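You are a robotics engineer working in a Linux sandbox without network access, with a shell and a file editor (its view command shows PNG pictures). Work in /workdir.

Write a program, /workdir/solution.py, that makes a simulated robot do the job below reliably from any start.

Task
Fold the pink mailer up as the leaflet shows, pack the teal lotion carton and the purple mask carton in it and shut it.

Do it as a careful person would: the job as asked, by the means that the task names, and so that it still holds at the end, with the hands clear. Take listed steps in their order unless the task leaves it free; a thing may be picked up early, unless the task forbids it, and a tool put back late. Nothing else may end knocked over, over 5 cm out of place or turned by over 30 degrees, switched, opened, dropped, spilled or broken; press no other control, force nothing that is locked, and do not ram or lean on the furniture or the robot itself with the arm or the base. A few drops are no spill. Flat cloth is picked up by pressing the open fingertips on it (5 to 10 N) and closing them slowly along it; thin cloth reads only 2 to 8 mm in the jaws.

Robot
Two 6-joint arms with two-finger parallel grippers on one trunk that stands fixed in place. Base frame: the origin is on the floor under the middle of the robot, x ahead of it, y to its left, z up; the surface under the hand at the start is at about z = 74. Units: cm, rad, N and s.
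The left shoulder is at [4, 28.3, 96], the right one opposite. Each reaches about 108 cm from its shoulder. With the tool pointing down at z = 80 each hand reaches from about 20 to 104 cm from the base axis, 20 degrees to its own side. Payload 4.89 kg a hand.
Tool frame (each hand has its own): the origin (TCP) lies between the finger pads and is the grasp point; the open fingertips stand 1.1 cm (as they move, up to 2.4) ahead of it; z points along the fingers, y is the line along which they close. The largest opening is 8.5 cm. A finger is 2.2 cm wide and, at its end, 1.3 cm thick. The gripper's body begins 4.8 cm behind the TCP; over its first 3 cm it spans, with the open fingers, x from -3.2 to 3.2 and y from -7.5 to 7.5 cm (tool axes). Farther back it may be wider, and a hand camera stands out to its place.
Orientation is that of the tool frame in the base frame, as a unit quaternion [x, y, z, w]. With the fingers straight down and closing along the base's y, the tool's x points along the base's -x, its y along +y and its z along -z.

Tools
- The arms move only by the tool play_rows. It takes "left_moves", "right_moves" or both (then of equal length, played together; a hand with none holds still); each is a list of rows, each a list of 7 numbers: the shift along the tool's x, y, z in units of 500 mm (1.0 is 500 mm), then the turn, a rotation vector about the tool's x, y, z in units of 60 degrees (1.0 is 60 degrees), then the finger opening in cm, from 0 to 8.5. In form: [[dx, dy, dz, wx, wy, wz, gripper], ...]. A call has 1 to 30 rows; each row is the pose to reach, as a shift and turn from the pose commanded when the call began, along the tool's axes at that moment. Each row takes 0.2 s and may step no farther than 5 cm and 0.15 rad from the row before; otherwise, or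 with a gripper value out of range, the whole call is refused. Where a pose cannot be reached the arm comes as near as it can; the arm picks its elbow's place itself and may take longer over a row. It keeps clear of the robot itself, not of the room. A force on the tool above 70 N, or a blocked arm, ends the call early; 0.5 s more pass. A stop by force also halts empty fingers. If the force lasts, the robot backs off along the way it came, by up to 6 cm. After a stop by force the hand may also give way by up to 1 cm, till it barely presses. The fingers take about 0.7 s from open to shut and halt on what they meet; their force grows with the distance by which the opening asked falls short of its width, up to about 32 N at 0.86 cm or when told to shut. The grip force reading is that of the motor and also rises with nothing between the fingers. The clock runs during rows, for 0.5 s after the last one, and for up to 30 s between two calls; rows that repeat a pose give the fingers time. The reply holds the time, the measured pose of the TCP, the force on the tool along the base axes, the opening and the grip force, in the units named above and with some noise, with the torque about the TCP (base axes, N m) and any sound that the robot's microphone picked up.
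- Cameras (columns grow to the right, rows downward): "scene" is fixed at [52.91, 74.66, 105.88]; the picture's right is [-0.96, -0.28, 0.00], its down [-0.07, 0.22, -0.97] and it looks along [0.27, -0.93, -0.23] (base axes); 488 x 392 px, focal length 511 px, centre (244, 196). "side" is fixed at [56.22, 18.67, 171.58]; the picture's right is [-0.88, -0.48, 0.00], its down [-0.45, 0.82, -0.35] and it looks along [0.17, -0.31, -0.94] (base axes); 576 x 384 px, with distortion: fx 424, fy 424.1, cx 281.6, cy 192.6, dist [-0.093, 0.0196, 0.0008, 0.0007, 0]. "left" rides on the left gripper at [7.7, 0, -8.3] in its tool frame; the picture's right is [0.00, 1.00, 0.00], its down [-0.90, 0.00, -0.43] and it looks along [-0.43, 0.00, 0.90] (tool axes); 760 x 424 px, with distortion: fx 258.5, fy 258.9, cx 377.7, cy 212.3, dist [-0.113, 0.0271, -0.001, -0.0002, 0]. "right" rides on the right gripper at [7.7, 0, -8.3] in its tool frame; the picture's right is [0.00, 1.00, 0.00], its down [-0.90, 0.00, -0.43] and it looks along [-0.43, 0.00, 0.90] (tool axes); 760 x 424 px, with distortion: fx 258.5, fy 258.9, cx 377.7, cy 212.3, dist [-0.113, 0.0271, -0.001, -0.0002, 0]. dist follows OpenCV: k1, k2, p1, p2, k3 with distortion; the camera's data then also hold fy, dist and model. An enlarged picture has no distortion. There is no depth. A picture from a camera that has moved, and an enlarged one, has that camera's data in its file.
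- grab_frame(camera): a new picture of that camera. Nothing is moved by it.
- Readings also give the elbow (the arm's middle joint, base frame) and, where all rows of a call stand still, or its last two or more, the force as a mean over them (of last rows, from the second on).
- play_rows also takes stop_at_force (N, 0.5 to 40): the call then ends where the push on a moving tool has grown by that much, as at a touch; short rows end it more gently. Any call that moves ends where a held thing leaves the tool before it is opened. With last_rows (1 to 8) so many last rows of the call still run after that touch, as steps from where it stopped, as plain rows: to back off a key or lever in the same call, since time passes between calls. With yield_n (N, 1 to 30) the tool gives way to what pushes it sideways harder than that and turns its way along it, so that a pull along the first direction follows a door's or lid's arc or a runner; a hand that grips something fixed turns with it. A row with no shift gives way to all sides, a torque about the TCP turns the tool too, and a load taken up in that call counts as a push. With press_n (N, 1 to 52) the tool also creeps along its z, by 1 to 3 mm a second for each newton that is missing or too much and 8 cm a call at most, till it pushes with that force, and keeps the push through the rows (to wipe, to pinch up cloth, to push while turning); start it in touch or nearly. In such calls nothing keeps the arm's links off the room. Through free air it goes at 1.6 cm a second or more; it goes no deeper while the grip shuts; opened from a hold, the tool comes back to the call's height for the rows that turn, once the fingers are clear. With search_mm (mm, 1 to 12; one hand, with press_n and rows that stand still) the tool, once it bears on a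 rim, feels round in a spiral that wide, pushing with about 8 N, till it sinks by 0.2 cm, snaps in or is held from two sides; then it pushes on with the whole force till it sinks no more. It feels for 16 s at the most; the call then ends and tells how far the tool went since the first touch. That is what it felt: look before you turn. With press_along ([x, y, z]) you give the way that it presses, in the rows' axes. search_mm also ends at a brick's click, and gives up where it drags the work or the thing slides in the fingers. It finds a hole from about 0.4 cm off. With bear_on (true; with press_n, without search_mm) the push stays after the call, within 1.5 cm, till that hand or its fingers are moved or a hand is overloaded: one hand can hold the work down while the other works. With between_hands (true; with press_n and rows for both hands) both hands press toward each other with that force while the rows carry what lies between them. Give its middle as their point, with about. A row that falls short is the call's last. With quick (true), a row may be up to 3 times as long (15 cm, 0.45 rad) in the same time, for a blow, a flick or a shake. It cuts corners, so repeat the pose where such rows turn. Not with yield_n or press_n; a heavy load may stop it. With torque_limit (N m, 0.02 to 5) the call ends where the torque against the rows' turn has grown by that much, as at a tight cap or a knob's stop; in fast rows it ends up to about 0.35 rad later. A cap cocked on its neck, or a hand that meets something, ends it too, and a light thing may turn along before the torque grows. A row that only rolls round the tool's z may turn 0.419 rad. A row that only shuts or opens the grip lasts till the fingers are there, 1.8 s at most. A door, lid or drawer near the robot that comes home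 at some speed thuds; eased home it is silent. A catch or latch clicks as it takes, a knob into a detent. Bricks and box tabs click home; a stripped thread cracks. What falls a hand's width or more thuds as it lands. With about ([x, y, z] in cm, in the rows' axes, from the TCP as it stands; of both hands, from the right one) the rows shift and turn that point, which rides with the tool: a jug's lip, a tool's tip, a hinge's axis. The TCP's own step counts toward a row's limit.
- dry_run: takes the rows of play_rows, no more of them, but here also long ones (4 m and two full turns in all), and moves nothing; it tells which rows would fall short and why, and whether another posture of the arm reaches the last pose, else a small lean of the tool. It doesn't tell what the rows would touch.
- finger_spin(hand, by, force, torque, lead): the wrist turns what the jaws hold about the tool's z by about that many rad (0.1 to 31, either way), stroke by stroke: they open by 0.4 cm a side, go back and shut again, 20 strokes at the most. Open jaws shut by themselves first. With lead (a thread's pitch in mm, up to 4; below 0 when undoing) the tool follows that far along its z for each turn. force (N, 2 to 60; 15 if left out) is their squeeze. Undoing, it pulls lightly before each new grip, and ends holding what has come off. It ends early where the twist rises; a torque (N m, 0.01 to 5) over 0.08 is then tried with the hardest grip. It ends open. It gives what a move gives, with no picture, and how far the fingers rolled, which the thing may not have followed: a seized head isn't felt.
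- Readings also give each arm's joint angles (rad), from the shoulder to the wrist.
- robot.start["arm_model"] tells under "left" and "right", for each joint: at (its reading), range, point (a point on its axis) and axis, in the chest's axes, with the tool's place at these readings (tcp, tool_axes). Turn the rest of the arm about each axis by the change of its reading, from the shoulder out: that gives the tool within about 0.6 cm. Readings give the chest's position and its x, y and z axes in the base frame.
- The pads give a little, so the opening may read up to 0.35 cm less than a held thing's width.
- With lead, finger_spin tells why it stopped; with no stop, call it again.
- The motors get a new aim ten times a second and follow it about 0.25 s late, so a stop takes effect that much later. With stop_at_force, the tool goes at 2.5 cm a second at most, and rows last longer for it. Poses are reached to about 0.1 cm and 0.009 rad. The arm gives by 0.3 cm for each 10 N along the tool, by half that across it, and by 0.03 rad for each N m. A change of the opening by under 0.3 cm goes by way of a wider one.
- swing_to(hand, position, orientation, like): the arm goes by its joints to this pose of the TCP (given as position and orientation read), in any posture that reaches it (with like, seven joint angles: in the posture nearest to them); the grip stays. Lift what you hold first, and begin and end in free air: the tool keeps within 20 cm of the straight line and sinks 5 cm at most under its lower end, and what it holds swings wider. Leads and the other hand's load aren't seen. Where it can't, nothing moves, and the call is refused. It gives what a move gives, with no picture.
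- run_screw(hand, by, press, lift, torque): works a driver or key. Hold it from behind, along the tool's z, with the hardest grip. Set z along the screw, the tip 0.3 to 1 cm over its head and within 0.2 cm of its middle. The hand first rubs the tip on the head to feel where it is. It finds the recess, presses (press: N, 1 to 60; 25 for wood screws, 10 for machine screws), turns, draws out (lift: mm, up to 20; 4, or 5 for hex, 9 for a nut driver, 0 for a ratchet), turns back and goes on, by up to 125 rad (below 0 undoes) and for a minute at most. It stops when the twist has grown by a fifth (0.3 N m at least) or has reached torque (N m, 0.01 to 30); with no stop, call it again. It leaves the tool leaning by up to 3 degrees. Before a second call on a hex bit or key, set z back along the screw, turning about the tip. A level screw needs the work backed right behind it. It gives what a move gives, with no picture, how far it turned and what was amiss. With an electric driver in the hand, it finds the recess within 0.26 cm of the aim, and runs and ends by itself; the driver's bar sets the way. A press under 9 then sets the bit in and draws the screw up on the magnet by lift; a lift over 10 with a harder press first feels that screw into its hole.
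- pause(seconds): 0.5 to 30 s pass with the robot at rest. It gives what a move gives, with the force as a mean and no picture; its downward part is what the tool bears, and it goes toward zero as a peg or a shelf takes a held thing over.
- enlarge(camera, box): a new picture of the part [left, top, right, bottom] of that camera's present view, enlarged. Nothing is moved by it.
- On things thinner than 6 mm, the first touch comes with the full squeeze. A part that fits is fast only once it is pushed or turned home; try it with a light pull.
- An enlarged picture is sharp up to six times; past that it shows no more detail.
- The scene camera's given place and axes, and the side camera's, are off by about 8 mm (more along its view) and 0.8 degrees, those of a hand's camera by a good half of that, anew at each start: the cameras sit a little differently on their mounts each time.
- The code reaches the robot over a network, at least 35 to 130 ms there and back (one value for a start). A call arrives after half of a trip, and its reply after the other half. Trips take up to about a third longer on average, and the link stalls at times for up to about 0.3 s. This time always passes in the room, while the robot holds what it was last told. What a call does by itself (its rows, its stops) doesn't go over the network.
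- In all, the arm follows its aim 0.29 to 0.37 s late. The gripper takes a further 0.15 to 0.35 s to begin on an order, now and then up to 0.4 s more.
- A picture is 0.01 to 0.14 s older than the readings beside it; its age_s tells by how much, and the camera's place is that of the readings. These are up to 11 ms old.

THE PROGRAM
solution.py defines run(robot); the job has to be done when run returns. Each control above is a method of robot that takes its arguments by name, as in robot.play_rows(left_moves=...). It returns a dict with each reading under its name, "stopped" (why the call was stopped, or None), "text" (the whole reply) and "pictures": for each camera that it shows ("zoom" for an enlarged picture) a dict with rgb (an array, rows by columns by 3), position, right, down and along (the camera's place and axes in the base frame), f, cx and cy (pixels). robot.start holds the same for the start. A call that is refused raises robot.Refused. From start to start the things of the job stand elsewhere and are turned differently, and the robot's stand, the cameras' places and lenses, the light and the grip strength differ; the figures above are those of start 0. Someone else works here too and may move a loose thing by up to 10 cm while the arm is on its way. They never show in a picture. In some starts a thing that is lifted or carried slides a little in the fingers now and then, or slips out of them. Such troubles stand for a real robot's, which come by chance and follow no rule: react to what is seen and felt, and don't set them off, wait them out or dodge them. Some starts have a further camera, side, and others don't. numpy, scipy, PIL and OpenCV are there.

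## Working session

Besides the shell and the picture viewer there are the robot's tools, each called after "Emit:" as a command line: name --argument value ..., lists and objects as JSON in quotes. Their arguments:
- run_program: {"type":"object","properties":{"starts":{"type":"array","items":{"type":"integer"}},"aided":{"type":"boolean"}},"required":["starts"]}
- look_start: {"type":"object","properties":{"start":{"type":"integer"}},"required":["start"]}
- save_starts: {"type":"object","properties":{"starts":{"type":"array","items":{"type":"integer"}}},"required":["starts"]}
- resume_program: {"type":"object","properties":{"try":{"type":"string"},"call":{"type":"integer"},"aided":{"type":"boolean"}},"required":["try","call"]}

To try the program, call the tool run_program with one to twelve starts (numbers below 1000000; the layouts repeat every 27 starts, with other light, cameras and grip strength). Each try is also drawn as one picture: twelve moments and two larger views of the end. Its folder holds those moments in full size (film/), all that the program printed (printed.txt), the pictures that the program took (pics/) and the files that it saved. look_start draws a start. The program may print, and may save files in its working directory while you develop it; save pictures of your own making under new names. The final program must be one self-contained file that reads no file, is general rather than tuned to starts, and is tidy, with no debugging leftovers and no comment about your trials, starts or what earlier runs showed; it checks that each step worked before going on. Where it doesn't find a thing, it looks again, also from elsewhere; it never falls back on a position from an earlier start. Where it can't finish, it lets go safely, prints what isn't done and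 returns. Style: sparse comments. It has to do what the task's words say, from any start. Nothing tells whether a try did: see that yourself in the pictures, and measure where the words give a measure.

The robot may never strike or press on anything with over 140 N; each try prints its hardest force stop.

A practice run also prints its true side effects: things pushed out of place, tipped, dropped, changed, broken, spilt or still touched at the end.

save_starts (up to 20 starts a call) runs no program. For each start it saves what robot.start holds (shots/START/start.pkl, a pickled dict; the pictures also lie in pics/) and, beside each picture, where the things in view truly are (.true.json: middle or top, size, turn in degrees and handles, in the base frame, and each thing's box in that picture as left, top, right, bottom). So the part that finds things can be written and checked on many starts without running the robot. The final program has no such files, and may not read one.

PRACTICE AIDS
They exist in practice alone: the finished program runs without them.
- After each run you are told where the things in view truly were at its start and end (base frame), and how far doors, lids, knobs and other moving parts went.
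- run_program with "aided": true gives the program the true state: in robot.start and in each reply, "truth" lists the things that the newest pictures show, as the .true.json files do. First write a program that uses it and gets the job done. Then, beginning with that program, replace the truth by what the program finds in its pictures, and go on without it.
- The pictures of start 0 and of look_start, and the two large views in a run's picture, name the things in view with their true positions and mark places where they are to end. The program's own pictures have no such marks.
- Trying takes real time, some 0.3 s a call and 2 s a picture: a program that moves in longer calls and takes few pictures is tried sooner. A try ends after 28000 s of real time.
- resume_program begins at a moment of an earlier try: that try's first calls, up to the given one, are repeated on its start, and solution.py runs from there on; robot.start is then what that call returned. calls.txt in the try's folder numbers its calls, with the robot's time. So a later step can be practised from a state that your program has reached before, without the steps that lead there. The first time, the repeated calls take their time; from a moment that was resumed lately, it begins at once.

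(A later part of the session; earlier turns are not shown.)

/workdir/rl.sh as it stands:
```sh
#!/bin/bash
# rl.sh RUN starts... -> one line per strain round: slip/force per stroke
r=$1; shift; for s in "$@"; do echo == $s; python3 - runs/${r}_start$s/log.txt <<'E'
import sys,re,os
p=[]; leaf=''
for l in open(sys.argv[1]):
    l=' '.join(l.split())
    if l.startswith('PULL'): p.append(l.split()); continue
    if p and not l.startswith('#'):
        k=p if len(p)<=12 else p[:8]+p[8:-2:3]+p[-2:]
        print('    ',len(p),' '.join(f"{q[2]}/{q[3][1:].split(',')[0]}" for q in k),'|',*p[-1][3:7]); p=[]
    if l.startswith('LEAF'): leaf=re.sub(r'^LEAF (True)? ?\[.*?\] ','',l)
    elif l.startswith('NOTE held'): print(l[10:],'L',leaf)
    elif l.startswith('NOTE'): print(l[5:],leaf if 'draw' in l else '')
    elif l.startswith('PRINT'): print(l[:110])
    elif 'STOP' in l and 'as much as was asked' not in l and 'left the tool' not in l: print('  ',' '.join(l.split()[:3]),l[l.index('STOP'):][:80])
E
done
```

```bash
cd /workdir && cat st.sh; grep -n -v '^#' runs/068_start48/log.txt | tail -30 | cut -c1-220; grep -E '^#' runs/068_start48/log.txt | tail -130 | sed -e 's/teal.*t0 //' -e 's/ [lr]F\[[^]]*\]/ /g' | cut -c1-210 | awk 'NR%2==0'
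```

```text
#!/bin/bash
# st.sh run step [n] [keep-regex-of-angles] -> that step's log
sed -n "/=== step $2 /,/=== step $(($2+1)) /p" /workdir/runs/$1/log.txt | sed -E "s/ (${4:-(r|l)(fe|be|o|t|i)})=[-0-9]+//g; s/([0-9])\. /\1 /g; s/\.\]/]/g; s/ +/ /g; s/-0([] ])/0\1/g" | cut -c1-${W:-190} | sed -n "${3:-1,24}p"
455:  SEE True n1 q[0.94] 0.2s [65.71 -0.11] -90.5 B=89 rbe=-11 lbe=-13 li=13 
456:   TRUE [65.7, -0.2, 74.2] -90 t0 B=88 rfe=1 lfe=1 rbe=-13 lbe=-13 rt=1 lt=2 li=14
465:  SEE True n2 q[0.91, 0.88, 0.77, 0.72] 1.2s [66.77 -0.29] -86.5 F=89 B=88 rfe=-12 lfe=-14 rbe=-13 lbe=-13 li=18 
466:   TRUE [66.8, -0.3, 74.1] -86 t0 B=88 rfe=-13 lfe=-13 rbe=-13 lbe=-13 rt=1 lt=4 li=14
467:=== step 3 fold the right ears in after call 385
472:  SEE True n1 q[0.98] 0.3s [66.56 -0.32] -86.9 F=90 B=87 rfe=-13 lfe=-15 rbe=-11 lbe=-14 li=15 
473:   TRUE [66.7, -0.3, 74.2] -86 t0 F=87 B=86 rfe=-13 lfe=-13 rbe=-13 lbe=-13 rt=1 lt=4 li=14
488:  SEE True n2 q[0.93, 0.89, 0.93, 0.89] 1.1s [66.75 -0.27] -86.5 F=90 B=77 rfe=85 lfe=-16 rbe=85 lbe=-13 li=19 
489:   TRUE [66.8, -0.3, 74.1] -86 t0 F=87 B=86 rfe=76 lfe=-13 rbe=88 lbe=-13 rt=1 lt=4 li=14
490:=== step 4 fold the left ears in after call 406
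495:  SEE True n1 q[0.87] 0.1s [67.11 -0.50] -86.7 F=89 B=76 rfe=85 lfe=-17 rbe=88 lbe=-13 li=17 
496:   TRUE [67.0, -0.3, 74.2] -87 t0 F=87 B=76 rfe=76 lfe=-13 rbe=88 lbe=-13 rt=1 lt=4 li=14
511:  SEE True n2 q[0.91, 0.86, 0.91, 0.86] 1.2s [67.30 -3.50] -86.7 F=90 B=77 rfe=85 lfe=85 rbe=85 lbe=93 li=18 
512:   TRUE [67.3, -3.5, 74.1] -86 t0 F=86 B=76 rfe=76 lfe=64 rbe=87 lbe=-13 lt=3 li=14
513:=== step 5 lock the left side wall after call 427
518:  SEE True n1 q[0.84] 0.2s [67.50 -3.74] -86.9 F=90 B=76 rfe=85 lfe=85 rbe=87 lbe=93 li=16 
519:   TRUE [67.4, -3.6, 74.2] -87 t0 F=87 B=76 rfe=77 lfe=64 rbe=87 lbe=90 lt=3 li=14
538:
562:  SEE True n2 q[0.78, 0.78, 0.72, 0.77, 0.74, 0.76] 1.8s [67.41 -3.65] -86.3 F=90 B=86 rfe=85 lfe=85 rbe=85 lbe=93 lo=8 lt=70 
563:   TRUE [67.5, -3.7, 74.1] -86 t0 F=87 B=76 L=1 rfe=77 lfe=65 rbe=87 lbe=90 rt=1 lt=2 ri=1 li=57 lw=1
571:  SEE True n2 q[0.86] 0.2s [65.76 0.04] -90.0 F=89 B=89 rfe=85 lfe=85 rbe=82 lbe=93 lo=-1 lt=70 lw=1 
572:   TRUE [65.7, -0.1, 74.1] -90 t0 F=87 B=76 L=1 rfe=77 lfe=65 rbe=87 lbe=90 lo=4 rt=1 lt=2 ri=1 li=57 lw=1
577:  SEE True n1 q[0.84] 0.2s [65.94 -0.33] -90.6 F=89 B=87 rfe=85 lfe=85 rbe=87 lbe=93 lo=-8 lt=70 lw=2 
578:   TRUE [65.8, -0.1, 74.2] -90 t0 F=87 B=87 rfe=77 lfe=65 rbe=87 lbe=90 lo=4 rt=1 lt=2 ri=1 li=57 lw=1
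597:
621:  SEE True n2 q[0.76, 0.74, 0.7, 0.83, 0.71, 0.75] 1.3s [65.77 -0.01] -89.7 F=89 B=85 rfe=85 lfe=85 rbe=84 lbe=93 lo=4 lt=70 lw=2 
622:   TRUE [65.8, -0.1, 74.1] -90 t0 F=87 B=87 rfe=77 lfe=69 rbe=87 lbe=73 lo=6 rt=1 lt=3 ri=1 li=57 lw=1
627:  SEE True n1 q[0.84] 0.2s [65.94 -0.21] -90.0 F=89 B=84 L=1 rfe=85 lfe=85 rbe=87 lbe=93 lt=70 lw=2 
628:   TRUE [65.8, -0.1, 74.2] -90 t0 F=87 B=84 L=1 rfe=77 lfe=69 rbe=87 lbe=73 lo=6 rt=1 lt=3 ri=1 li=57 lw=1
647:
#428 t815 hold_front:1328 r[ 62.1 -10.2  83.1] g0.00 g4.50 | [67.3, -3.5, 74.1] -86 t0 F=86 B=77 rfe=76 lfe=64 rbe=87 lbe=90   
#430 t820 pinch:1318 r[62.2 -7.6 78.7] g0.00 g0.27 | [67.4, -3.6, 74.2] -87 t0 F=87 B=76 rfe=77 lfe=64 rbe=87 lbe=90   
#433 t828 right_back_wall:1439 l[72.2  9.2 86.6] g0.00 g0.27 | [67.4, -3.6, 74.6] -87 t5 F=92 B=93 L=4 rfe=77 lfe=64 rbe=87 lbe=90 ro=1 lw=10   
#435 t834 nudge_ears:1447 l[64.   9.1 78.1] g0.00 g0.27 | [67.4, -3.6, 74.2] -87 t0 F=87 B=88 L=2 rfe=77 lfe=67 rbe=87 lbe=90 lt=3 li=14 lw=1   
#437 t838 nudge_ears:1449 l[64.1  7.4 78.1] g0.00 g0.27 | [67.4, -3.6, 74.2] -87 t0 F=87 B=88 L=2 rfe=77 lfe=104 rbe=87 lbe=90 lt=3 li=14 lw=1   
#439 t841 nudge_ears:1448 l[67.8  6.  78.1] g0.00 g0.27 | [67.4, -3.6, 74.2] -87 t0 F=87 B=88 L=2 rfe=77 lfe=72 rbe=87 lbe=105 lt=3 li=14 lw=1   
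#441 t846 nudge_ears:1450 l[65.5 13.1 82.2] g0.00 g0.27 | [67.4, -3.6, 74.2] -87 t0 F=87 B=87 L=2 rfe=77 lfe=72 rbe=87 lbe=90 lt=3 li=14 lw=1   
#443 t850 lift:1481 r[62.4 -8.4 80.3] g0.00 g0.27 | [67.5, -3.8, 76.0] -87 t8 F=83 B=87 L=1 rfe=77 lfe=72 rbe=87 lbe=90 ro=4 rt=1 lt=3 li=14   
#445 t854 lift:1483 r[62.4 -7.8 78.6] g0.00 g0.32 | [67.5, -3.7, 74.2] -87 t0 F=87 B=86 L=1 rfe=77 lfe=72 rbe=87 lbe=90 lo=4 rt=1 lt=5 li=33   
#447 t860 lift:1485 l[65.7  9.3 84.3] g5.51 g0.32 | [67.6, -3.7, 74.2] -87 t0 F=87 B=86 rfe=77 lfe=72 rbe=87 lbe=90 lo=13 rt=1 lt=12 li=75 lw=1   
#449 t867 roll_side:1494 l[66.2  3.7 81.2] g5.25 g0.30 | [67.6, -3.7, 74.2] -86 t0 F=87 B=86 L=1 rfe=77 lfe=93 rbe=87 lbe=90 lo=4 lt=2 li=57 lw=1   
#451 t872 roll_side:1498 l[66.2  4.1 79.1] g3.57 g0.35 | [67.5, -3.6, 74.2] -86 t0 F=87 B=86 L=1 rfe=77 lfe=111 rbe=87 lbe=90 lo=4 lt=2 li=57 lw=1   
#453 t875 roll_side:1498 l[66.2  4.7 79.3] g3.38 g0.35 | [67.5, -3.6, 74.2] -85 t0 F=86 B=86 L=1 rfe=77 lfe=103 rbe=87 lbe=90 lo=4 lt=2 li=57 lw=1   
#455 t884 roll_side:1501 l[66.   3.8 80. ] g4.29 g0.35 | [67.5, -3.6, 74.2] -85 t0 F=87 B=86 L=1 rfe=77 lfe=106 rbe=87 lbe=90 lo=4 lt=2 li=57 lw=1   
#457 t888 roll_side:1498 l[66.1  4.5 79.8] g2.99 g0.35 | [67.5, -3.6, 74.2] -85 t0 F=86 B=86 L=1 rfe=77 lfe=104 rbe=87 lbe=90 lo=4 lt=2 li=57 lw=1   
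#459 t896 roll_side:1499 l[66.1  4.7 79.9] g2.87 g0.35 | [67.4, -3.6, 74.2] -85 t0 F=86 B=86 L=1 rfe=77 lfe=100 rbe=87 lbe=90 lo=4 lt=2 li=57 lw=1   
#461 t900 roll_side:1498 l[66.   4.1 80.3] g3.10 g0.35 | [67.5, -3.6, 74.2] -85 t0 F=87 B=86 L=1 rfe=77 lfe=107 rbe=87 lbe=90 lo=4 lt=2 li=57 lw=1   
#463 t904 roll_side:1498 l[66.1  4.8 80.8] g1.84 g0.35 | [67.5, -3.6, 74.2] -85 t0 F=87 B=86 L=1 rfe=77 lfe=96 rbe=87 lbe=90 lo=4 lt=2 li=57 lw=1   
#465 t910 roll_side:1504 l[66.3  4.6 80.7] g1.56 g0.53 | [67.4, -3.6, 74.2] -86 t0 F=91 B=86 L=1 rfe=77 lfe=97 rbe=87 lbe=90 lo=4 lt=2 li=57 lw=1   
#467 t914 roll_side:1506 l[65.9  4.7 85.3] g3.07 g0.28 | [67.5, -3.7, 74.2] -86 t0 F=87 B=86 L=1 rfe=77 lfe=65 rbe=87 lbe=90 lo=4 lt=2 li=57 lw=1   
#469 t918 let_go:1348 r[ 62.2 -12.2  85.8] g3.07 g4.49 | [67.5, -3.7, 74.1] -86 t0 F=87 B=86 L=1 rfe=77 lfe=65 rbe=87 lbe=90 lo=4 lt=2 li=57 lw=1   
#471 t922 press_home:1512 l[66.   4.7 81.8] g0.00 g4.49 | [67.5, -3.7, 74.1] -86 t0 F=87 B=86 L=1 rfe=77 lfe=65 rbe=87 lbe=90 lo=4 lt=2 li=57 lw=1   
#473 t928 stand_by:733 l[57.3 25.9 98.1] r[ 57.3 -25.6  97.6] g0.00 g0.02 | [67.5, -3.7, 74.1] -86 t0 L=1 rfe=77 lfe=65 rbe=87 rt=1 lt=2 ri=1 li=57 lw=1   
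#477 t937 carry:1297 r[73.7 -3.2 93.2] g0.00 g8.50 | [67.5, -3.7, 74.1] -86 t0 F=87 B=86 L=1 rfe=77 lfe=65 rbe=87 lbe=90 lo=4 lw=1   
#479 t942 carry:1301 r[71.1  0.  93.3] g0.00 g0.30 | [65.7, -0.1, 74.2] -90 t0 F=87 B=89 rfe=77 lfe=65 rbe=87 lbe=90 lo=4 lw=1   
#481 t945 carry:1304 r[ 71.2  -0.  100.2] g0.00 g8.49 | [65.7, -0.1, 74.1] -90 t0 F=87 B=88 rfe=77 lfe=65 rbe=87 lbe=90 lt=2 li=57 lw=1   
#485 t954 hold_front:1328 r[60.2 -6.2 82.9] g0.00 g4.54 | [65.7, -0.1, 74.1] -90 t0 F=87 B=88 rfe=77 lfe=65 rbe=87 lbe=90 rt=1 ri=1   
#487 t958 pinch:1318 r[60.4 -3.8 78.7] g0.00 g0.30 | [65.8, -0.1, 74.2] -90 t0 F=87 B=87 rfe=77 lfe=65 rbe=87 lbe=90 lo=4 rt=1 ri=1   
#490 t966 right_back_wall:1439 l[71.6 12.3 86.7] g0.00 g0.30 | [65.8, -0.1, 74.5] -90 t4 F=91 B=93 L=4 rfe=77 rbe=87 lbe=90 lo=4 lt=2 li=57 lw=9   
#492 t972 nudge_ears:1447 l[63.7 12.5 78.3] g0.00 g0.30 | [65.8, -0.1, 74.2] -90 t0 F=87 B=88 L=2 rfe=77 lfe=68 rbe=87 lbe=90 lo=4 lt=2 li=57 lw=1   
#494 t976 nudge_ears:1449 l[63.5 11.1 78.1] g0.00 g0.30 | [65.8, -0.1, 74.2] -90 t0 F=87 B=88 L=2 rfe=77 lfe=102 rbe=87 lbe=90 lo=4 lt=2 li=57 lw=1   
#496 t980 nudge_ears:1448 l[67.1  9.4 78.2] g0.00 g0.30 | [65.8, -0.1, 74.2] -90 t0 F=87 B=88 L=2 rfe=77 lfe=73 rbe=87 lbe=108 lo=4 lt=2 li=57 lw=1   
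#498 t983 nudge_ears:1450 l[65.3 16.6 82.2] g0.00 g0.30 | [65.8, -0.1, 74.2] -90 t0 F=87 B=87 L=1 rfe=77 lfe=73 rbe=87 lbe=90 lo=4 lt=2 li=54 lw=1   
#500 t987 lift:1481 r[60.4 -4.6 80.2] g0.00 g0.30 | [65.8, -0.4, 75.9] -90 t8 F=83 B=87 L=1 rfe=77 lfe=73 rbe=87 lbe=90 ro=4 rt=2 lt=2 li=54   
#502 t991 lift:1483 r[60.4 -3.9 78.6] g0.00 g0.30 | [65.8, -0.2, 74.2] -90 t0 F=87 B=86 L=1 rfe=77 lfe=73 rbe=87 lbe=90 lo=4 rt=1 lt=2 li=54   
#504 t997 lift:1485 l[65.2 12.7 84.2] g5.50 g0.30 | [65.8, -0.2, 74.2] -90 t0 F=87 B=86 L=1 rfe=77 lfe=73 rbe=87 lbe=90 lo=10 lt=7 li=86 lw=1   
#506 t1004 roll_side:1494 l[65.4  7.2 81.3] g5.25 g0.30 | [65.8, -0.2, 74.2] -90 t0 F=87 B=86 L=1 rfe=77 lfe=92 rbe=87 lbe=90 lo=6 lt=3 li=57 lw=1   
#508 t1008 roll_side:1498 l[65.4  7.5 79. ] g3.43 g0.29 | [65.8, -0.1, 74.2] -90 t0 F=87 B=86 L=1 rfe=77 lfe=113 rbe=87 lbe=90 lo=6 lt=3 li=57 lw=1   
#510 t1012 roll_side:1498 l[65.4  8.2 79.2] g3.26 g0.35 | [65.8, -0.1, 74.2] -89 t0 F=87 B=86 L=1 rfe=77 lfe=103 rbe=87 lbe=90 lo=6 lt=3 li=57 lw=1   
#512 t1021 roll_side:1501 l[65.3  7.3 79.9] g4.20 g0.35 | [65.8, 0.0, 74.2] -89 t0 F=87 B=86 L=1 rfe=77 lfe=105 rbe=87 lbe=89 lo=6 lt=3 li=57 lw=1   
#514 t1024 roll_side:1498 l[65.4  7.9 79.8] g2.67 g0.35 | [65.8, 0.0, 74.2] -89 t0 F=87 B=86 L=1 rfe=77 lfe=105 rbe=87 lbe=89 lo=6 lt=3 li=57 lw=1   
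#516 t1032 roll_side:1499 l[65.4  8.2 80. ] g2.50 g0.35 | [65.7, 0.0, 74.2] -89 t0 F=87 B=86 L=1 rfe=77 lfe=101 rbe=87 lbe=89 lo=6 lt=3 li=57 lw=1   
#518 t1036 roll_side:1498 l[65.2  7.6 80.3] g3.07 g0.35 | [65.7, 0.0, 74.2] -89 t0 F=87 B=86 L=1 rfe=77 lfe=104 rbe=87 lbe=85 lo=6 lt=3 li=57 lw=1   
#520 t1040 roll_side:1498 l[65.4  8.2 80.9] g1.11 g0.35 | [65.7, 0.0, 74.2] -89 t0 F=88 B=86 L=1 rfe=77 lfe=96 rbe=87 lbe=84 lo=6 lt=3 li=57 lw=1   
#522 t1049 roll_side:1504 l[65.6  8.1 80.5] g1.47 g0.52 | [65.7, -0.1, 74.2] -89 t0 F=91 B=86 L=1 rfe=77 lfe=98 rbe=87 lbe=82 lo=6 lt=3 li=57 lw=1   
#524 t1052 roll_side:1506 l[65.2  8.2 85.4] g3.01 g0.31 | [65.8, -0.1, 74.2] -89 t0 F=87 B=84 L=1 rfe=77 lfe=69 rbe=87 lbe=73 lo=6 lt=3 li=57 lw=1   
#526 t1056 let_go:1348 r[60.  -8.4 85.5] g3.01 g4.49 | [65.8, -0.1, 74.1] -90 t0 F=87 B=84 L=1 rfe=77 lfe=69 rbe=87 lbe=73 lo=6 lt=3 li=57 lw=1   
#528 t1061 press_home:1512 l[65.2  8.2 81.8] g0.01 g4.49 | [65.8, -0.1, 74.1] -90 t0 F=87 B=84 L=1 rfe=77 lfe=69 rbe=87 lbe=73 lo=6 lt=3 li=57 lw=1   
#530 t1067 stand_by:733 l[57.5 25.9 98. ] r[ 57.4 -25.6  97.7] g0.01 g0.00 | [65.8, -0.1, 74.1] -90 t0 rfe=77 lfe=69 rbe=87 lbe=73 lo=6 rt=1 lt=3 ri=1 li=57 lw=1   
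#534 t1075 hold_front:1329 r[60.4 -3.8 78.8] g0.01 g4.47 | [65.8, -0.1, 74.1] -90 t0 F=87 B=84 L=1 rfe=77 lfe=69 rbe=87 lbe=73 lo=6 rt=1 ri=1   
#536 t1079 hold_front:1331 r[60.4 -3.8 78.8] g0.01 g0.28 | [65.8, -0.1, 74.2] -90 t0 F=87 B=84 L=1 rfe=77 lfe=69 rbe=87 lbe=73 lo=6 rt=1 ri=1   
#539 t1087 right_back_wall:1440 l[74.3 17.3 88.3] g0.01 g0.28 | [65.8, -0.1, 74.2] -90 t0 F=87 B=88 L=2 rfe=77 lfe=69 rbe=87 lbe=73 rt=1 li=57 lw=1   
#541 t1093 nudge_ears:1448 l[63.   9.4 78.1] g0.01 g0.28 | [65.8, -0.1, 74.2] -90 t0 F=86 B=88 L=2 rfe=77 lfe=138 rbe=87 lbe=73 lo=3 lt=3 li=57 lw=1   
#543 t1096 nudge_ears:1447 l[66.6 12.5 78.3] g0.01 g0.28 | [65.8, -0.1, 74.2] -90 t0 F=86 B=88 L=1 rfe=77 lfe=76 rbe=87 lbe=73 lo=3 lt=3 li=57 lw=1   
#545 t1100 nudge_ears:1449 l[66.7 11.  78.3] g0.01 g0.28 | [65.8, -0.1, 74.2] -90 t0 F=86 B=87 L=1 rfe=77 lfe=76 rbe=87 lbe=90 lo=3 lt=3 li=57 lw=1   
#547 t1104 lift:1480 l[64.8 26.7 77.8] g0.01 g0.28 | [65.8, -0.1, 74.2] -90 t0 F=86 B=87 L=1 rfe=77 lfe=76 rbe=87 lbe=90 rt=1 lt=3 li=55   
#549 t1108 lift:1482 l[64.7 21.1 77.7] g0.01 g0.28 | [65.8, -0.3, 76.0] -90 t8 F=83 B=87 L=1 rfe=77 lfe=76 rbe=87 lbe=90 ro=4 lo=3 rt=2 lt=3 li=55   
#551 t1112 lift:1484 r[60.4 -3.9 78.7] g0.01 g0.28 | [65.8, -0.2, 74.2] -90 t0 F=87 B=86 L=1 rfe=77 lfe=76 rbe=87 lbe=90 lo=3 rt=1 lt=3 li=55   
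#553 t1119 roll_side:1494 l[64.8  9.1 84. ] g5.50 g0.28 | [65.8, -0.2, 74.2] -90 t0 F=86 B=86 L=1 rfe=77 lfe=76 rbe=87 lbe=90 lo=6 lt=3 li=57 lw=1   
#555 t1125 roll_side:1494 l[64.9  7.4 79.4] g4.33 g0.34 | [65.8, -0.1, 74.2] -89 t0 F=86 B=86 L=1 rfe=77 lfe=109 rbe=87 lbe=90 lo=6 lt=3 li=57 lw=1   
#557 t1128 roll_side:1498 l[64.9  8.  79.2] g3.38 g0.34 | [65.7, -0.1, 74.2] -89 t0 F=86 B=86 L=1 rfe=77 lfe=106 rbe=87 lbe=90 lo=6 lt=3 li=57 lw=1   
#559 t1136 roll_side:1499 l[64.9  8.3 79.3] g3.28 g0.34 | [65.7, -0.1, 74.2] -89 t0 F=86 B=86 L=1 rfe=77 lfe=102 rbe=87 lbe=90 lo=6 lt=3 li=57 lw=1   
#561 t1141 roll_side:1498 l[64.7  7.5 79.7] g3.24 g0.34 | [65.7, -0.1, 74.2] -89 t0 F=86 B=86 L=1 rfe=77 lfe=113 rbe=87 lbe=90 lo=6 lt=3 li=57 lw=1   
#563 t1144 roll_side:1498 l[64.9  8.3 80. ] g2.69 g0.34 | [65.7, 0.0, 74.2] -88 t0 F=86 B=86 L=1 rfe=77 lfe=100 rbe=87 lbe=90 lo=6 lt=3 li=57 lw=1   
#565 t1152 roll_side:1501 l[64.8  7.3 80.7] g4.13 g0.34 | [65.6, 0.0, 74.2] -88 t0 F=87 B=86 L=1 rfe=77 lfe=101 rbe=87 lbe=90 lo=6 lt=3 li=57 lw=1   
```

```bash
cd /workdir; grep -n -A22 '^class Leaflet\|^LEAFLET' dev/see.py | head -70; grep -n -A28 '^PANELS' dev/see.py dev/core.py | cut -c1-200 | head -40
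```

```text
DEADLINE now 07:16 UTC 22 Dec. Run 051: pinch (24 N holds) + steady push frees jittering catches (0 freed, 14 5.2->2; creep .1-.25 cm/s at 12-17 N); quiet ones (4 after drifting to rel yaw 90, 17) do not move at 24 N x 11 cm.
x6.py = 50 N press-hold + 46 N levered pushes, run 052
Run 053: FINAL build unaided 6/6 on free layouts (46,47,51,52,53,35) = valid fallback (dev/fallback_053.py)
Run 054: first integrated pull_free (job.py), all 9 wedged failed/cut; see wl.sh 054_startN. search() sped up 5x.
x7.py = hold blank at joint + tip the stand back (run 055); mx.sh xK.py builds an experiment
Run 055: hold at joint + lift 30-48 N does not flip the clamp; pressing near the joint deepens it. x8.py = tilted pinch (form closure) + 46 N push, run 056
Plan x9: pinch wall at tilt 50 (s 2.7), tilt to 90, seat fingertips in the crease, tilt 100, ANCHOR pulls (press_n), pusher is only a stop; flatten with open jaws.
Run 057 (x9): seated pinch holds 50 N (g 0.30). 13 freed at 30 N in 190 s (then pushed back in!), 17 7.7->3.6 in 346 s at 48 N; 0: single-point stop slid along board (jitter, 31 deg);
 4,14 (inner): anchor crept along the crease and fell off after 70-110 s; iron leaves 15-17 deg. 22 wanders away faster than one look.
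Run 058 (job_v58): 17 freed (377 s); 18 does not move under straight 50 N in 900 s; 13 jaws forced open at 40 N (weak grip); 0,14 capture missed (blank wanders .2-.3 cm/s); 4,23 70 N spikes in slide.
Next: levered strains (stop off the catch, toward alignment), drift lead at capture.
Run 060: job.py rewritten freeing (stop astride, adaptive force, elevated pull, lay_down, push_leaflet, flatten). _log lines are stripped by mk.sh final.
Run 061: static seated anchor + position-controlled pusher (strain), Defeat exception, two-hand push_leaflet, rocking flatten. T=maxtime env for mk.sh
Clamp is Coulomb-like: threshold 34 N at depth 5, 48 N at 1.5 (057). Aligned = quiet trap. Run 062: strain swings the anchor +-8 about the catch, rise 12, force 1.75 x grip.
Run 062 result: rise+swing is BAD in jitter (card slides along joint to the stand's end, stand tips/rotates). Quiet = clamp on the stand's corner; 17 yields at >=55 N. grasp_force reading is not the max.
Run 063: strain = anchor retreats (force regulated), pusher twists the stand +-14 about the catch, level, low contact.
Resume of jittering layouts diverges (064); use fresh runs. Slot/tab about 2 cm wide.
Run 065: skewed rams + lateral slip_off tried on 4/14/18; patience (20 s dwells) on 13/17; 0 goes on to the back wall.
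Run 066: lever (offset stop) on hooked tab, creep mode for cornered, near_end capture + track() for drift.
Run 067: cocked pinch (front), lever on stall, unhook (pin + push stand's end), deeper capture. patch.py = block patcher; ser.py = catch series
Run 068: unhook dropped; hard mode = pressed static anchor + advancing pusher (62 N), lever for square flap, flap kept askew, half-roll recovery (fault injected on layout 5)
97:class Leaflet(Shape):
98-    """The three largest drawings on the sloping board; its origin is the middle of the lower edge."""
99-    width, depth, slope = 42, 18, 61
100-    drawings = ([(4.3, 1), (15.7, 1), (15.7, 7.8), (4.3, 7.8)],
101-                [(-15.3, 6.4), (-12.3, 8.5), (-5.2, 5.8), (-5.2, 3.2), (-8.1, 1.1), (-15.3, 3.8)],
102-                [(.2, 14.6), (2.8, 16.7), (9.2, 14.5), (9.2, 12.2), (6.6, 10.2), (.2, 12.6)])
103-
104-    def faces(self, state):
105-        return [np.array(outline) @ [[1, 0, 0], [0, cos(self.slope), sin(self.slope)]] + .4 * UP for outline in self.drawings]
106-
107-
108-MAILER, LEAFLET = Mailer('pink', CARD), Leaflet('pink')
109-TEAL = Carton('teal lotion carton', 'teal', 10, 9, 5, 1.8)
110-PURPLE = Carton('purple mask carton', 'purple', 0, 11, 3.4, 1.9)
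111-
112-
113-def place_of(state):
114-    return Place([state['x'], state['y'], state['z']], state['yaw'])
115-
116-
117-def state_of(place):
118-    return dict(zip('xyz', map(float, place.origin)), yaw=place.yaw)
119-
dev/see.py:27:PANELS = mailer_panels()
dev/see.py-28-
dev/see.py-29-
dev/see.py-30-class Shape:
dev/see.py-31-    """Flat faces whose place follows from a state: x, y, z, yaw, pitch, roll and crease angles."""
dev/see.py-32-
dev/see.py-33-    def __init__(self, colour, thickness=0.):
dev/see.py-34-        self.colour, self.thickness = colour, thickness
dev/see.py-35-        faces = self.faces({})
dev/see.py-36-        self.first = np.cumsum([0] + [len(f) for f in faces[:-1]])
dev/see.py-37-        marks = [(k, first + i, first + (i + 1) % len(face), t)
dev/see.py-38-                 for k, (face, first) in enumerate(zip(faces, self.first)) for i in range(len(face))
dev/see.py-39-                 for t in np.linspace(0, 1, int(np.linalg.norm(face[(i + 1) % len(face)] - face[i]) / .45) + 1, endpoint=False)]
dev/see.py-40-        self.face, self.start, self.end, self.part = (np.array(column) for column in zip(*marks))
dev/see.py-41-
dev/see.py-42-    def corners(self, state):
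dev/see.py-43-        R = rz(state['yaw']) @ rotv(np.radians([state.get('roll', 0), state.get('pitch', 0), 0]))
dev/see.py-44-        return np.vstack(self.faces(state)) @ R.T + vec(state['x'], state['y'], state['z'])
dev/see.py-45-
dev/see.py-46-    def rim(self, state):
dev/see.py-47-        corners = self.corners(state)
dev/see.py-48-        return corners[self.start] + self.part[:, None] * (corners[self.end] - corners[self.start])
dev/see.py-49-
dev/see.py-50-    def skin(self, state, view):
dev/see.py-51-        """Shift from each rim point to the surface that the camera sees, and the rim's direction."""
dev/see.py-52-        corners = self.corners(state)
dev/see.py-53-        a, b, c = (corners[self.first + i] for i in range(3))
dev/see.py-54-        normals = np.cross(b - a, c - a)
dev/see.py-55-        normals *= (np.sign(((view.position - a) * normals).sum(1)) / np.linalg.norm(normals, axis=1))[:, None]
```

```bash
cd /workdir && ./rl.sh 061 21 | cut -c1-200 | head -40; ./rl.sh 068 72 | cut -c1-180; cat runs/068_start72/printed.txt | cut -c1-300
```

```text
== 21
draw left inner 8.5 [101.25 -9.85] -103.1 [13.2 0.9]
draw left inner 2.8 [96.13 -10.32] -97.3 [12.5 0.4]
draw left inner 0.2 [93.79 -10.70] -95.1 [12.5 0.4]
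   #33 t69 slide:1190 STOP stopped in row 3 (right hand): the force on the tool passed its limit at 70
PRINT free the blank from the leaflet: a move was stopped: stopped in row 3 (right hand): the force on the too
draw left inner -2.2 [92.02 -11.93] -87.9 [12.6 0.4]
left t 128 [ 61. -14.] [-1. 0.1] skew 29 [-11. 32.5] rise 0 str 46 L [93.95 -14.35] -86.0 [4.7 0.8]
     7 0.34/4 0.62/9 0.98/11 1.36/15 2.80/2 3.40/2 3.94/2 | P2,0,2 g0.29 M-0.0 A2
left t 156 [ 61. -14.] [-1.2 0.1] skew 29 None rise 0 str 46 L [97.89 -13.93] -86.8 None
PRINT The mailer is folded, packed and shut.
== 72
draw left inner 9.4 [0. 0.] [98.62 -3.13] -87.8 [14.3 2.4]
draw left inner -1.2 [0.01 0.01] [87.88 -2.81] -86.2 [13.8 2.3]
left t 61 [ 56. -13.] [2.6 0.2] skew 18 [-2.7 34.6] str 56 L [89.36 -1.99] -86.6 [14.9 3. ]
regrip 
soft 
     4 -4:0.1/20 -4:0.6/31 -4:0.8/38 -12:0.5/43 | P43,40,-5,6 g1.31 M1.9 A4,-1
left t 86 [ 56. -10.] [-1.1 -0. ] skew 14 [-2.7 34.4] str 43 L [89.59 -1.79] -90.1 [14.8 3.1]
hard 
     9 -1:0.2/20 -1:0.3/36 -1:0.5/40 -1:0.6/46 -5:0.8/45 -9:0.8/45 -5:1.2/44 -1:1.4/40 2:1.5/38 | P38,38,-2,4 g1.37 M-1.1 A-1,3
left t 122 [ 56. -10.] [-1.1 -0. ] skew 9 [-2.8 34.5] str 30 L [90.80 -0.78] -93.3 [14.7 2.8]
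hard 
     8 0:0.2/20 0:0.3/36 0:0.5/40 0:0.6/46 -4:0.8/44 -8:0.8/45 -4:1.1/45 0:1.3/42 | P42,40,-1,7 g1.34 M-1.6 A-2,3
left t 158 [ 56. -10.] [-0.9 -0.1] skew 5 [-2.6 34.7] str 30 L [92.04 -0.64] -97.2 [14.8 2.6]
hard 
     16 0:0.1/20 0:0.3/35 0:0.5/40 0:0.7/45 -4:0.9/43 -8:1.1/40 -4:1.1/42 0:1.1/43 -4:1.3/42 -16:1.5/37 -8:1.7/42 -4:1.8/42 | P42,37,4,5 g1.61 M-1.7 A-5,4
left t 211 [ 56. -10.] [-0.9 -0.1] skew -2 [ 1.3 35. ] str 30 L [94.69 -2.93] -107.2 [18.7 2.2]
hard 
     5 0:0.1/20 0:0.3/36 0:0.5/40 0:0.6/46 -4:0.9/44 | P44,38,-3,11 g1.46 M1.2 A5,3
left t 236 [ 56. -10.] [-0.9 -0.1] skew -4 [ 1.2 34.9] str 30 L [95.08 -3.16] -109.0 [18.7 2.3]
hard 
     8 0:0.2/19 0:0.3/36 0:0.4/41 4:0.7/38 0:0.5/41 -4:0.5/41 -8:0.7/39 -12:0.7/38 | P38,37,-1,4 g1.51 M0.9 A4,2
left t 272 [ 56. -10.] [-0.9 -0.3] skew -6 [ 1.3 34.6] str 30 L [96.00 -4.42] -113.0 [18.9 2.7]
hard 
     6 0:0.2/19 0:0.3/35 0:0.5/40 0:0.7/45 4:1.0/42 0:1.0/43 | P43,37,-2,13 g1.36 M0.3 A3,-0
left t 305 [ 56. -10.] [-0.9 -0.4] skew -7 [ 1.3 34.5] str 30 L [96.02 -4.08] -112.9 [18.9 2.9]
hard 
     27 0:0.0/22 0:0.2/28 0:0.2/35 0:0.3/41 4:0.7/37 0:0.5/40 -4:0.6/40 -8:0.7/38 -11:0.7/37 -7:0.7/37 -3:1.1/32 -7:0.9/41 -11:0.6/46 -7:1.0/40 -7:1.1/38 -3:1.1/47 | P47,36,2,7 g0.
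left t 400 [ 56. -10.] [-1.1 -0.3] skew -7 [ 1.1 34.8] str 30 L [96.73 -8.75] -119.6 [19. 2.5]
regrip 
hard 
     25 0:0.3/17 0:0.4/34 0:0.1/46 4:0.6/43 0:0.3/56 -4:0.3/51 -8:0.2/52 -4:0.9/38 0:1.2/34 -4:1.0/37 -8:0.7/43 -4:1.1/38 0:1.5/31 -4:1.3/41 0:1.5/37 | P37,34,6,3 g0.70 M-1.7 A-4,0
left t 498 [ 55. -12.] [ 0.7 -0.2] skew -4 [ 1. 34.8] str 30 L [96.35 -12.59] -123.0 [19. 2.4]
hard 
     28 0:0.1/21 0:0.2/37 0:0.2/45 4:0.6/38 0:0.5/42 -4:0.2/46 -8:-0.2/52 -10:-0.2/50 -6:0.5/38 -2:0.7/35 -6:0.7/35 -10:0.5/38 -6:0.9/33 -2:1.2/28 -6:1.2/28 -2:1.1/29 | P29,26,4,3 
left t 594 [ 55. -12.] [0.9 0.7] skew -5 [ 1. 35.6] str 30 L [96.18 -17.40] -130.6 [19.2 1.6]
regrip 
hard 
     23 0:0.3/17 0:-0.1/41 0:-0.1/48 4:0.6/43 0:0.2/55 -4:0.3/50 -8:0.3/50 -9:0.5/47 -5:1.0/39 -1:1.3/34 -5:1.6/30 -9:1.4/33 -5:1.6/29 -9:1.3/36 -5:1.6/31 | P31,28,5,6 g0.71 M-1.4 
left t 692 [ 56. -11.] [ 0.9 -0.3] skew -7 [ 0.9 34.3] str 30 L [95.78 -22.15] -139.3 [19.2 2.9]
hard 
     7 0:0.3/18 0:0.2/36 0:0.2/45 4:0.7/44 0:0.6/47 -4:0.6/46 -7:1.0/41 | P41,35,-0,5 g1.39 M1.1 A1,0
left t 727 [ 56. -11.] [ 0.8 -0.4] skew -7 [ 0.9 34.3] str 30 L [95.59 -23.05] -140.5 [19.3 2.9]
regrip 
hard 
     22 0:0.3/17 0:0.5/32 0:0.7/36 4:0.9/33 0:0.9/34 -4:0.8/35 -7:1.0/32 -3:1.4/26 1:1.4/26 -3:1.5/24 -7:1.3/27 -3:1.5/24 -7:1.2/28 -3:1.4/25 | P25,27,1,5 g0.84 M-1.2 A-0,1
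left t 822 [ 56. -12.] [ 1. -0.4] skew -10 [ 0.4 33.9] str 30 L [95.55 -26.31] -147.6 [19.2 3.5]
hard 
     15 0:0.3/18 0:0.6/31 0:0.8/36 4:1.0/33 0:0.8/36 -3:1.0/34 1:1.2/30 -3:1.2/31 1:1.4/27 -3:1.1/30 -3:1.2/29 1:1.4/27 | P27,28,3,5 g1.00 M-1.3 A-1,-0
left t 900 [ 56. -12.] [ 1. -0.5] skew -11 [ 0.4 33.7] str 30 L [95.55 -27.29] -149.9 [19.4 3.7]
hard 
     15 1:0.3/18 1:0.5/32 1:0.6/38 5:0.9/35 1:0.8/38 -2:0.9/36 2:1.2/31 -2:0.9/35 2:1.2/30 -2:1.1/33 -2:1.1/32 2:1.4/28 | P28,30,1,7 g0.85 M-1.3 A-0,-0
left t 978 [ 56. -12.] [ 0.9 -0.6] skew -12 [ 0.1 33.8] str 30 L [95.87 -27.81] -151.1 [19.5 3.6]
hard 
     15 2:0.2/18 2:0.5/31 2:0.7/37 6:0.9/34 2:0.8/36 -1:0.7/37 3:1.1/31 -1:0.8/35 3:1.1/31 -1:0.9/35 -1:0.9/36 3:1.3/30 | P30,32,3,8 g0.71 M-1.4 A-1,-0
left t 1057 [ 56. -12.] [ 1. -0.7] skew -12 [-0.1 33.9] str 30 L [96.26 -27.94] -151.4 [19.7 3.4]
PRINT put the leaflet back: a move was stopped: out of reach
PRINT put the leaflet back: a move was stopped: out of reach
PRINT put the leaflet back: a move was stopped: out of reach
PRINT Stopped: could not put the leaflet back. Not done: fold the back wall up, fold the front wall up, fold t
put the leaflet back: a move was stopped: out of reach
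put the leaflet back: a move was stopped: out of reach
put the leaflet back: a move was stopped: out of reach
Stopped: could not put the leaflet back. Not done: fold the back wall up, fold the front wall up, fold the right ears in, fold the left ears in, lock the left side wall, lock the right side wall, pack the teal lotion carton, pack the purple mask carton, fold the right wing in, fold the left wing in,
```

```bash
cd /workdir && grep -E 'lift:|roll_side:|flatten' runs/061_start21/log.txt | sed -e 's/teal.*t0 //' -e 's/ [lr]F\[[^]]*\]/ /g' | sed -E 's/ (r|l)(fe|be)=[-0-9]+//g' | cut -c1-170 | head -32; echo; grep -E 'flatten' runs/068_start48/log.txt | sed -e 's/teal.*t0 //' | cut -c1-200;  grep -E 'lift:' runs/068_start48/log.txt | sed -e 's/teal.*t0 //' -e 's/ [lr]F\[[^]]*\]/ /g' | sed -E 's/ (r|l)(fe|be)=[-0-9]+//g' | cut -c1-170 | head -7
```

```text
#97 t187 flatten:1122 r[ 64.2 -17.   79.6] g0.01 g7.48 | [76.1, -22.5, 74.2] -25 t0 lt=2 li=52   
#98 t191 flatten:1123 r[ 62.5 -16.2  75.7] g0.01 g7.62 | [75.7, -22.4, 74.1] -25 t0 lt=-2 li=2   
#99 t200 flatten:1124  g0.01 g7.62 | [75.7, -22.4, 74.1] -25 t0 lt=-2 li=2   

#262 t427 flatten:1194 r[60.7 -9.1 79.7] lF[ 1.  0. -1.]g0.00 rF[0. 1. 0.]g7.49 | [73.4, -13.7, 74.2] -19 t0 rfe=1 lt=4 li=53   
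#263 t431 flatten:1195 r[59.4 -8.6 75.7] lF[ 0. -0. -0.]g0.00 rF[-1. -2.  7.]g7.63 | [73.3, -13.6, 74.2] -19 t0 rfe=1 lt=-2   
#264 t440 flatten:1196  lF[-0.  0. -0.]g0.00 rF[-1. -1.  8.]g7.63 | [73.3, -13.6, 74.2] -19 t0 rfe=1 lt=-2   
#442 t848 lift:1480 l[65.  23.2 77.6] g0.00 g0.27 | [67.4, -3.6, 74.2] -87 t0 F=87 B=87 L=1 lt=3 li=14   
#443 t850 lift:1481 r[62.4 -8.4 80.3] g0.00 g0.27 | [67.5, -3.8, 76.0] -87 t8 F=83 B=87 L=1 ro=4 rt=1 lt=3 li=14   
#444 t852 lift:1482 l[65.3 17.6 77.6] g0.00 g0.27 | [67.5, -3.8, 76.0] -87 t8 F=83 B=87 L=1 ro=4 lo=1 rt=2 lt=3 li=25   
#445 t854 lift:1483 r[62.4 -7.8 78.6] g0.00 g0.32 | [67.5, -3.7, 74.2] -87 t0 F=87 B=86 L=1 lo=4 rt=1 lt=5 li=33   
#446 t856 lift:1484 r[62.4 -7.8 78.6] g0.00 g0.32 | [67.5, -3.7, 74.2] -87 t0 F=87 B=86 L=1 lo=4 rt=1 lt=5 li=33   
#447 t860 lift:1485 l[65.7  9.3 84.3] g5.51 g0.32 | [67.6, -3.7, 74.2] -87 t0 F=87 B=86 lo=13 rt=1 lt=12 li=75 lw=1   
#499 t985 lift:1480 l[65.4 26.6 77.7] g0.00 g0.30 | [65.8, -0.1, 74.2] -90 t0 F=87 B=87 L=1 rt=1 lt=2 li=54   
```

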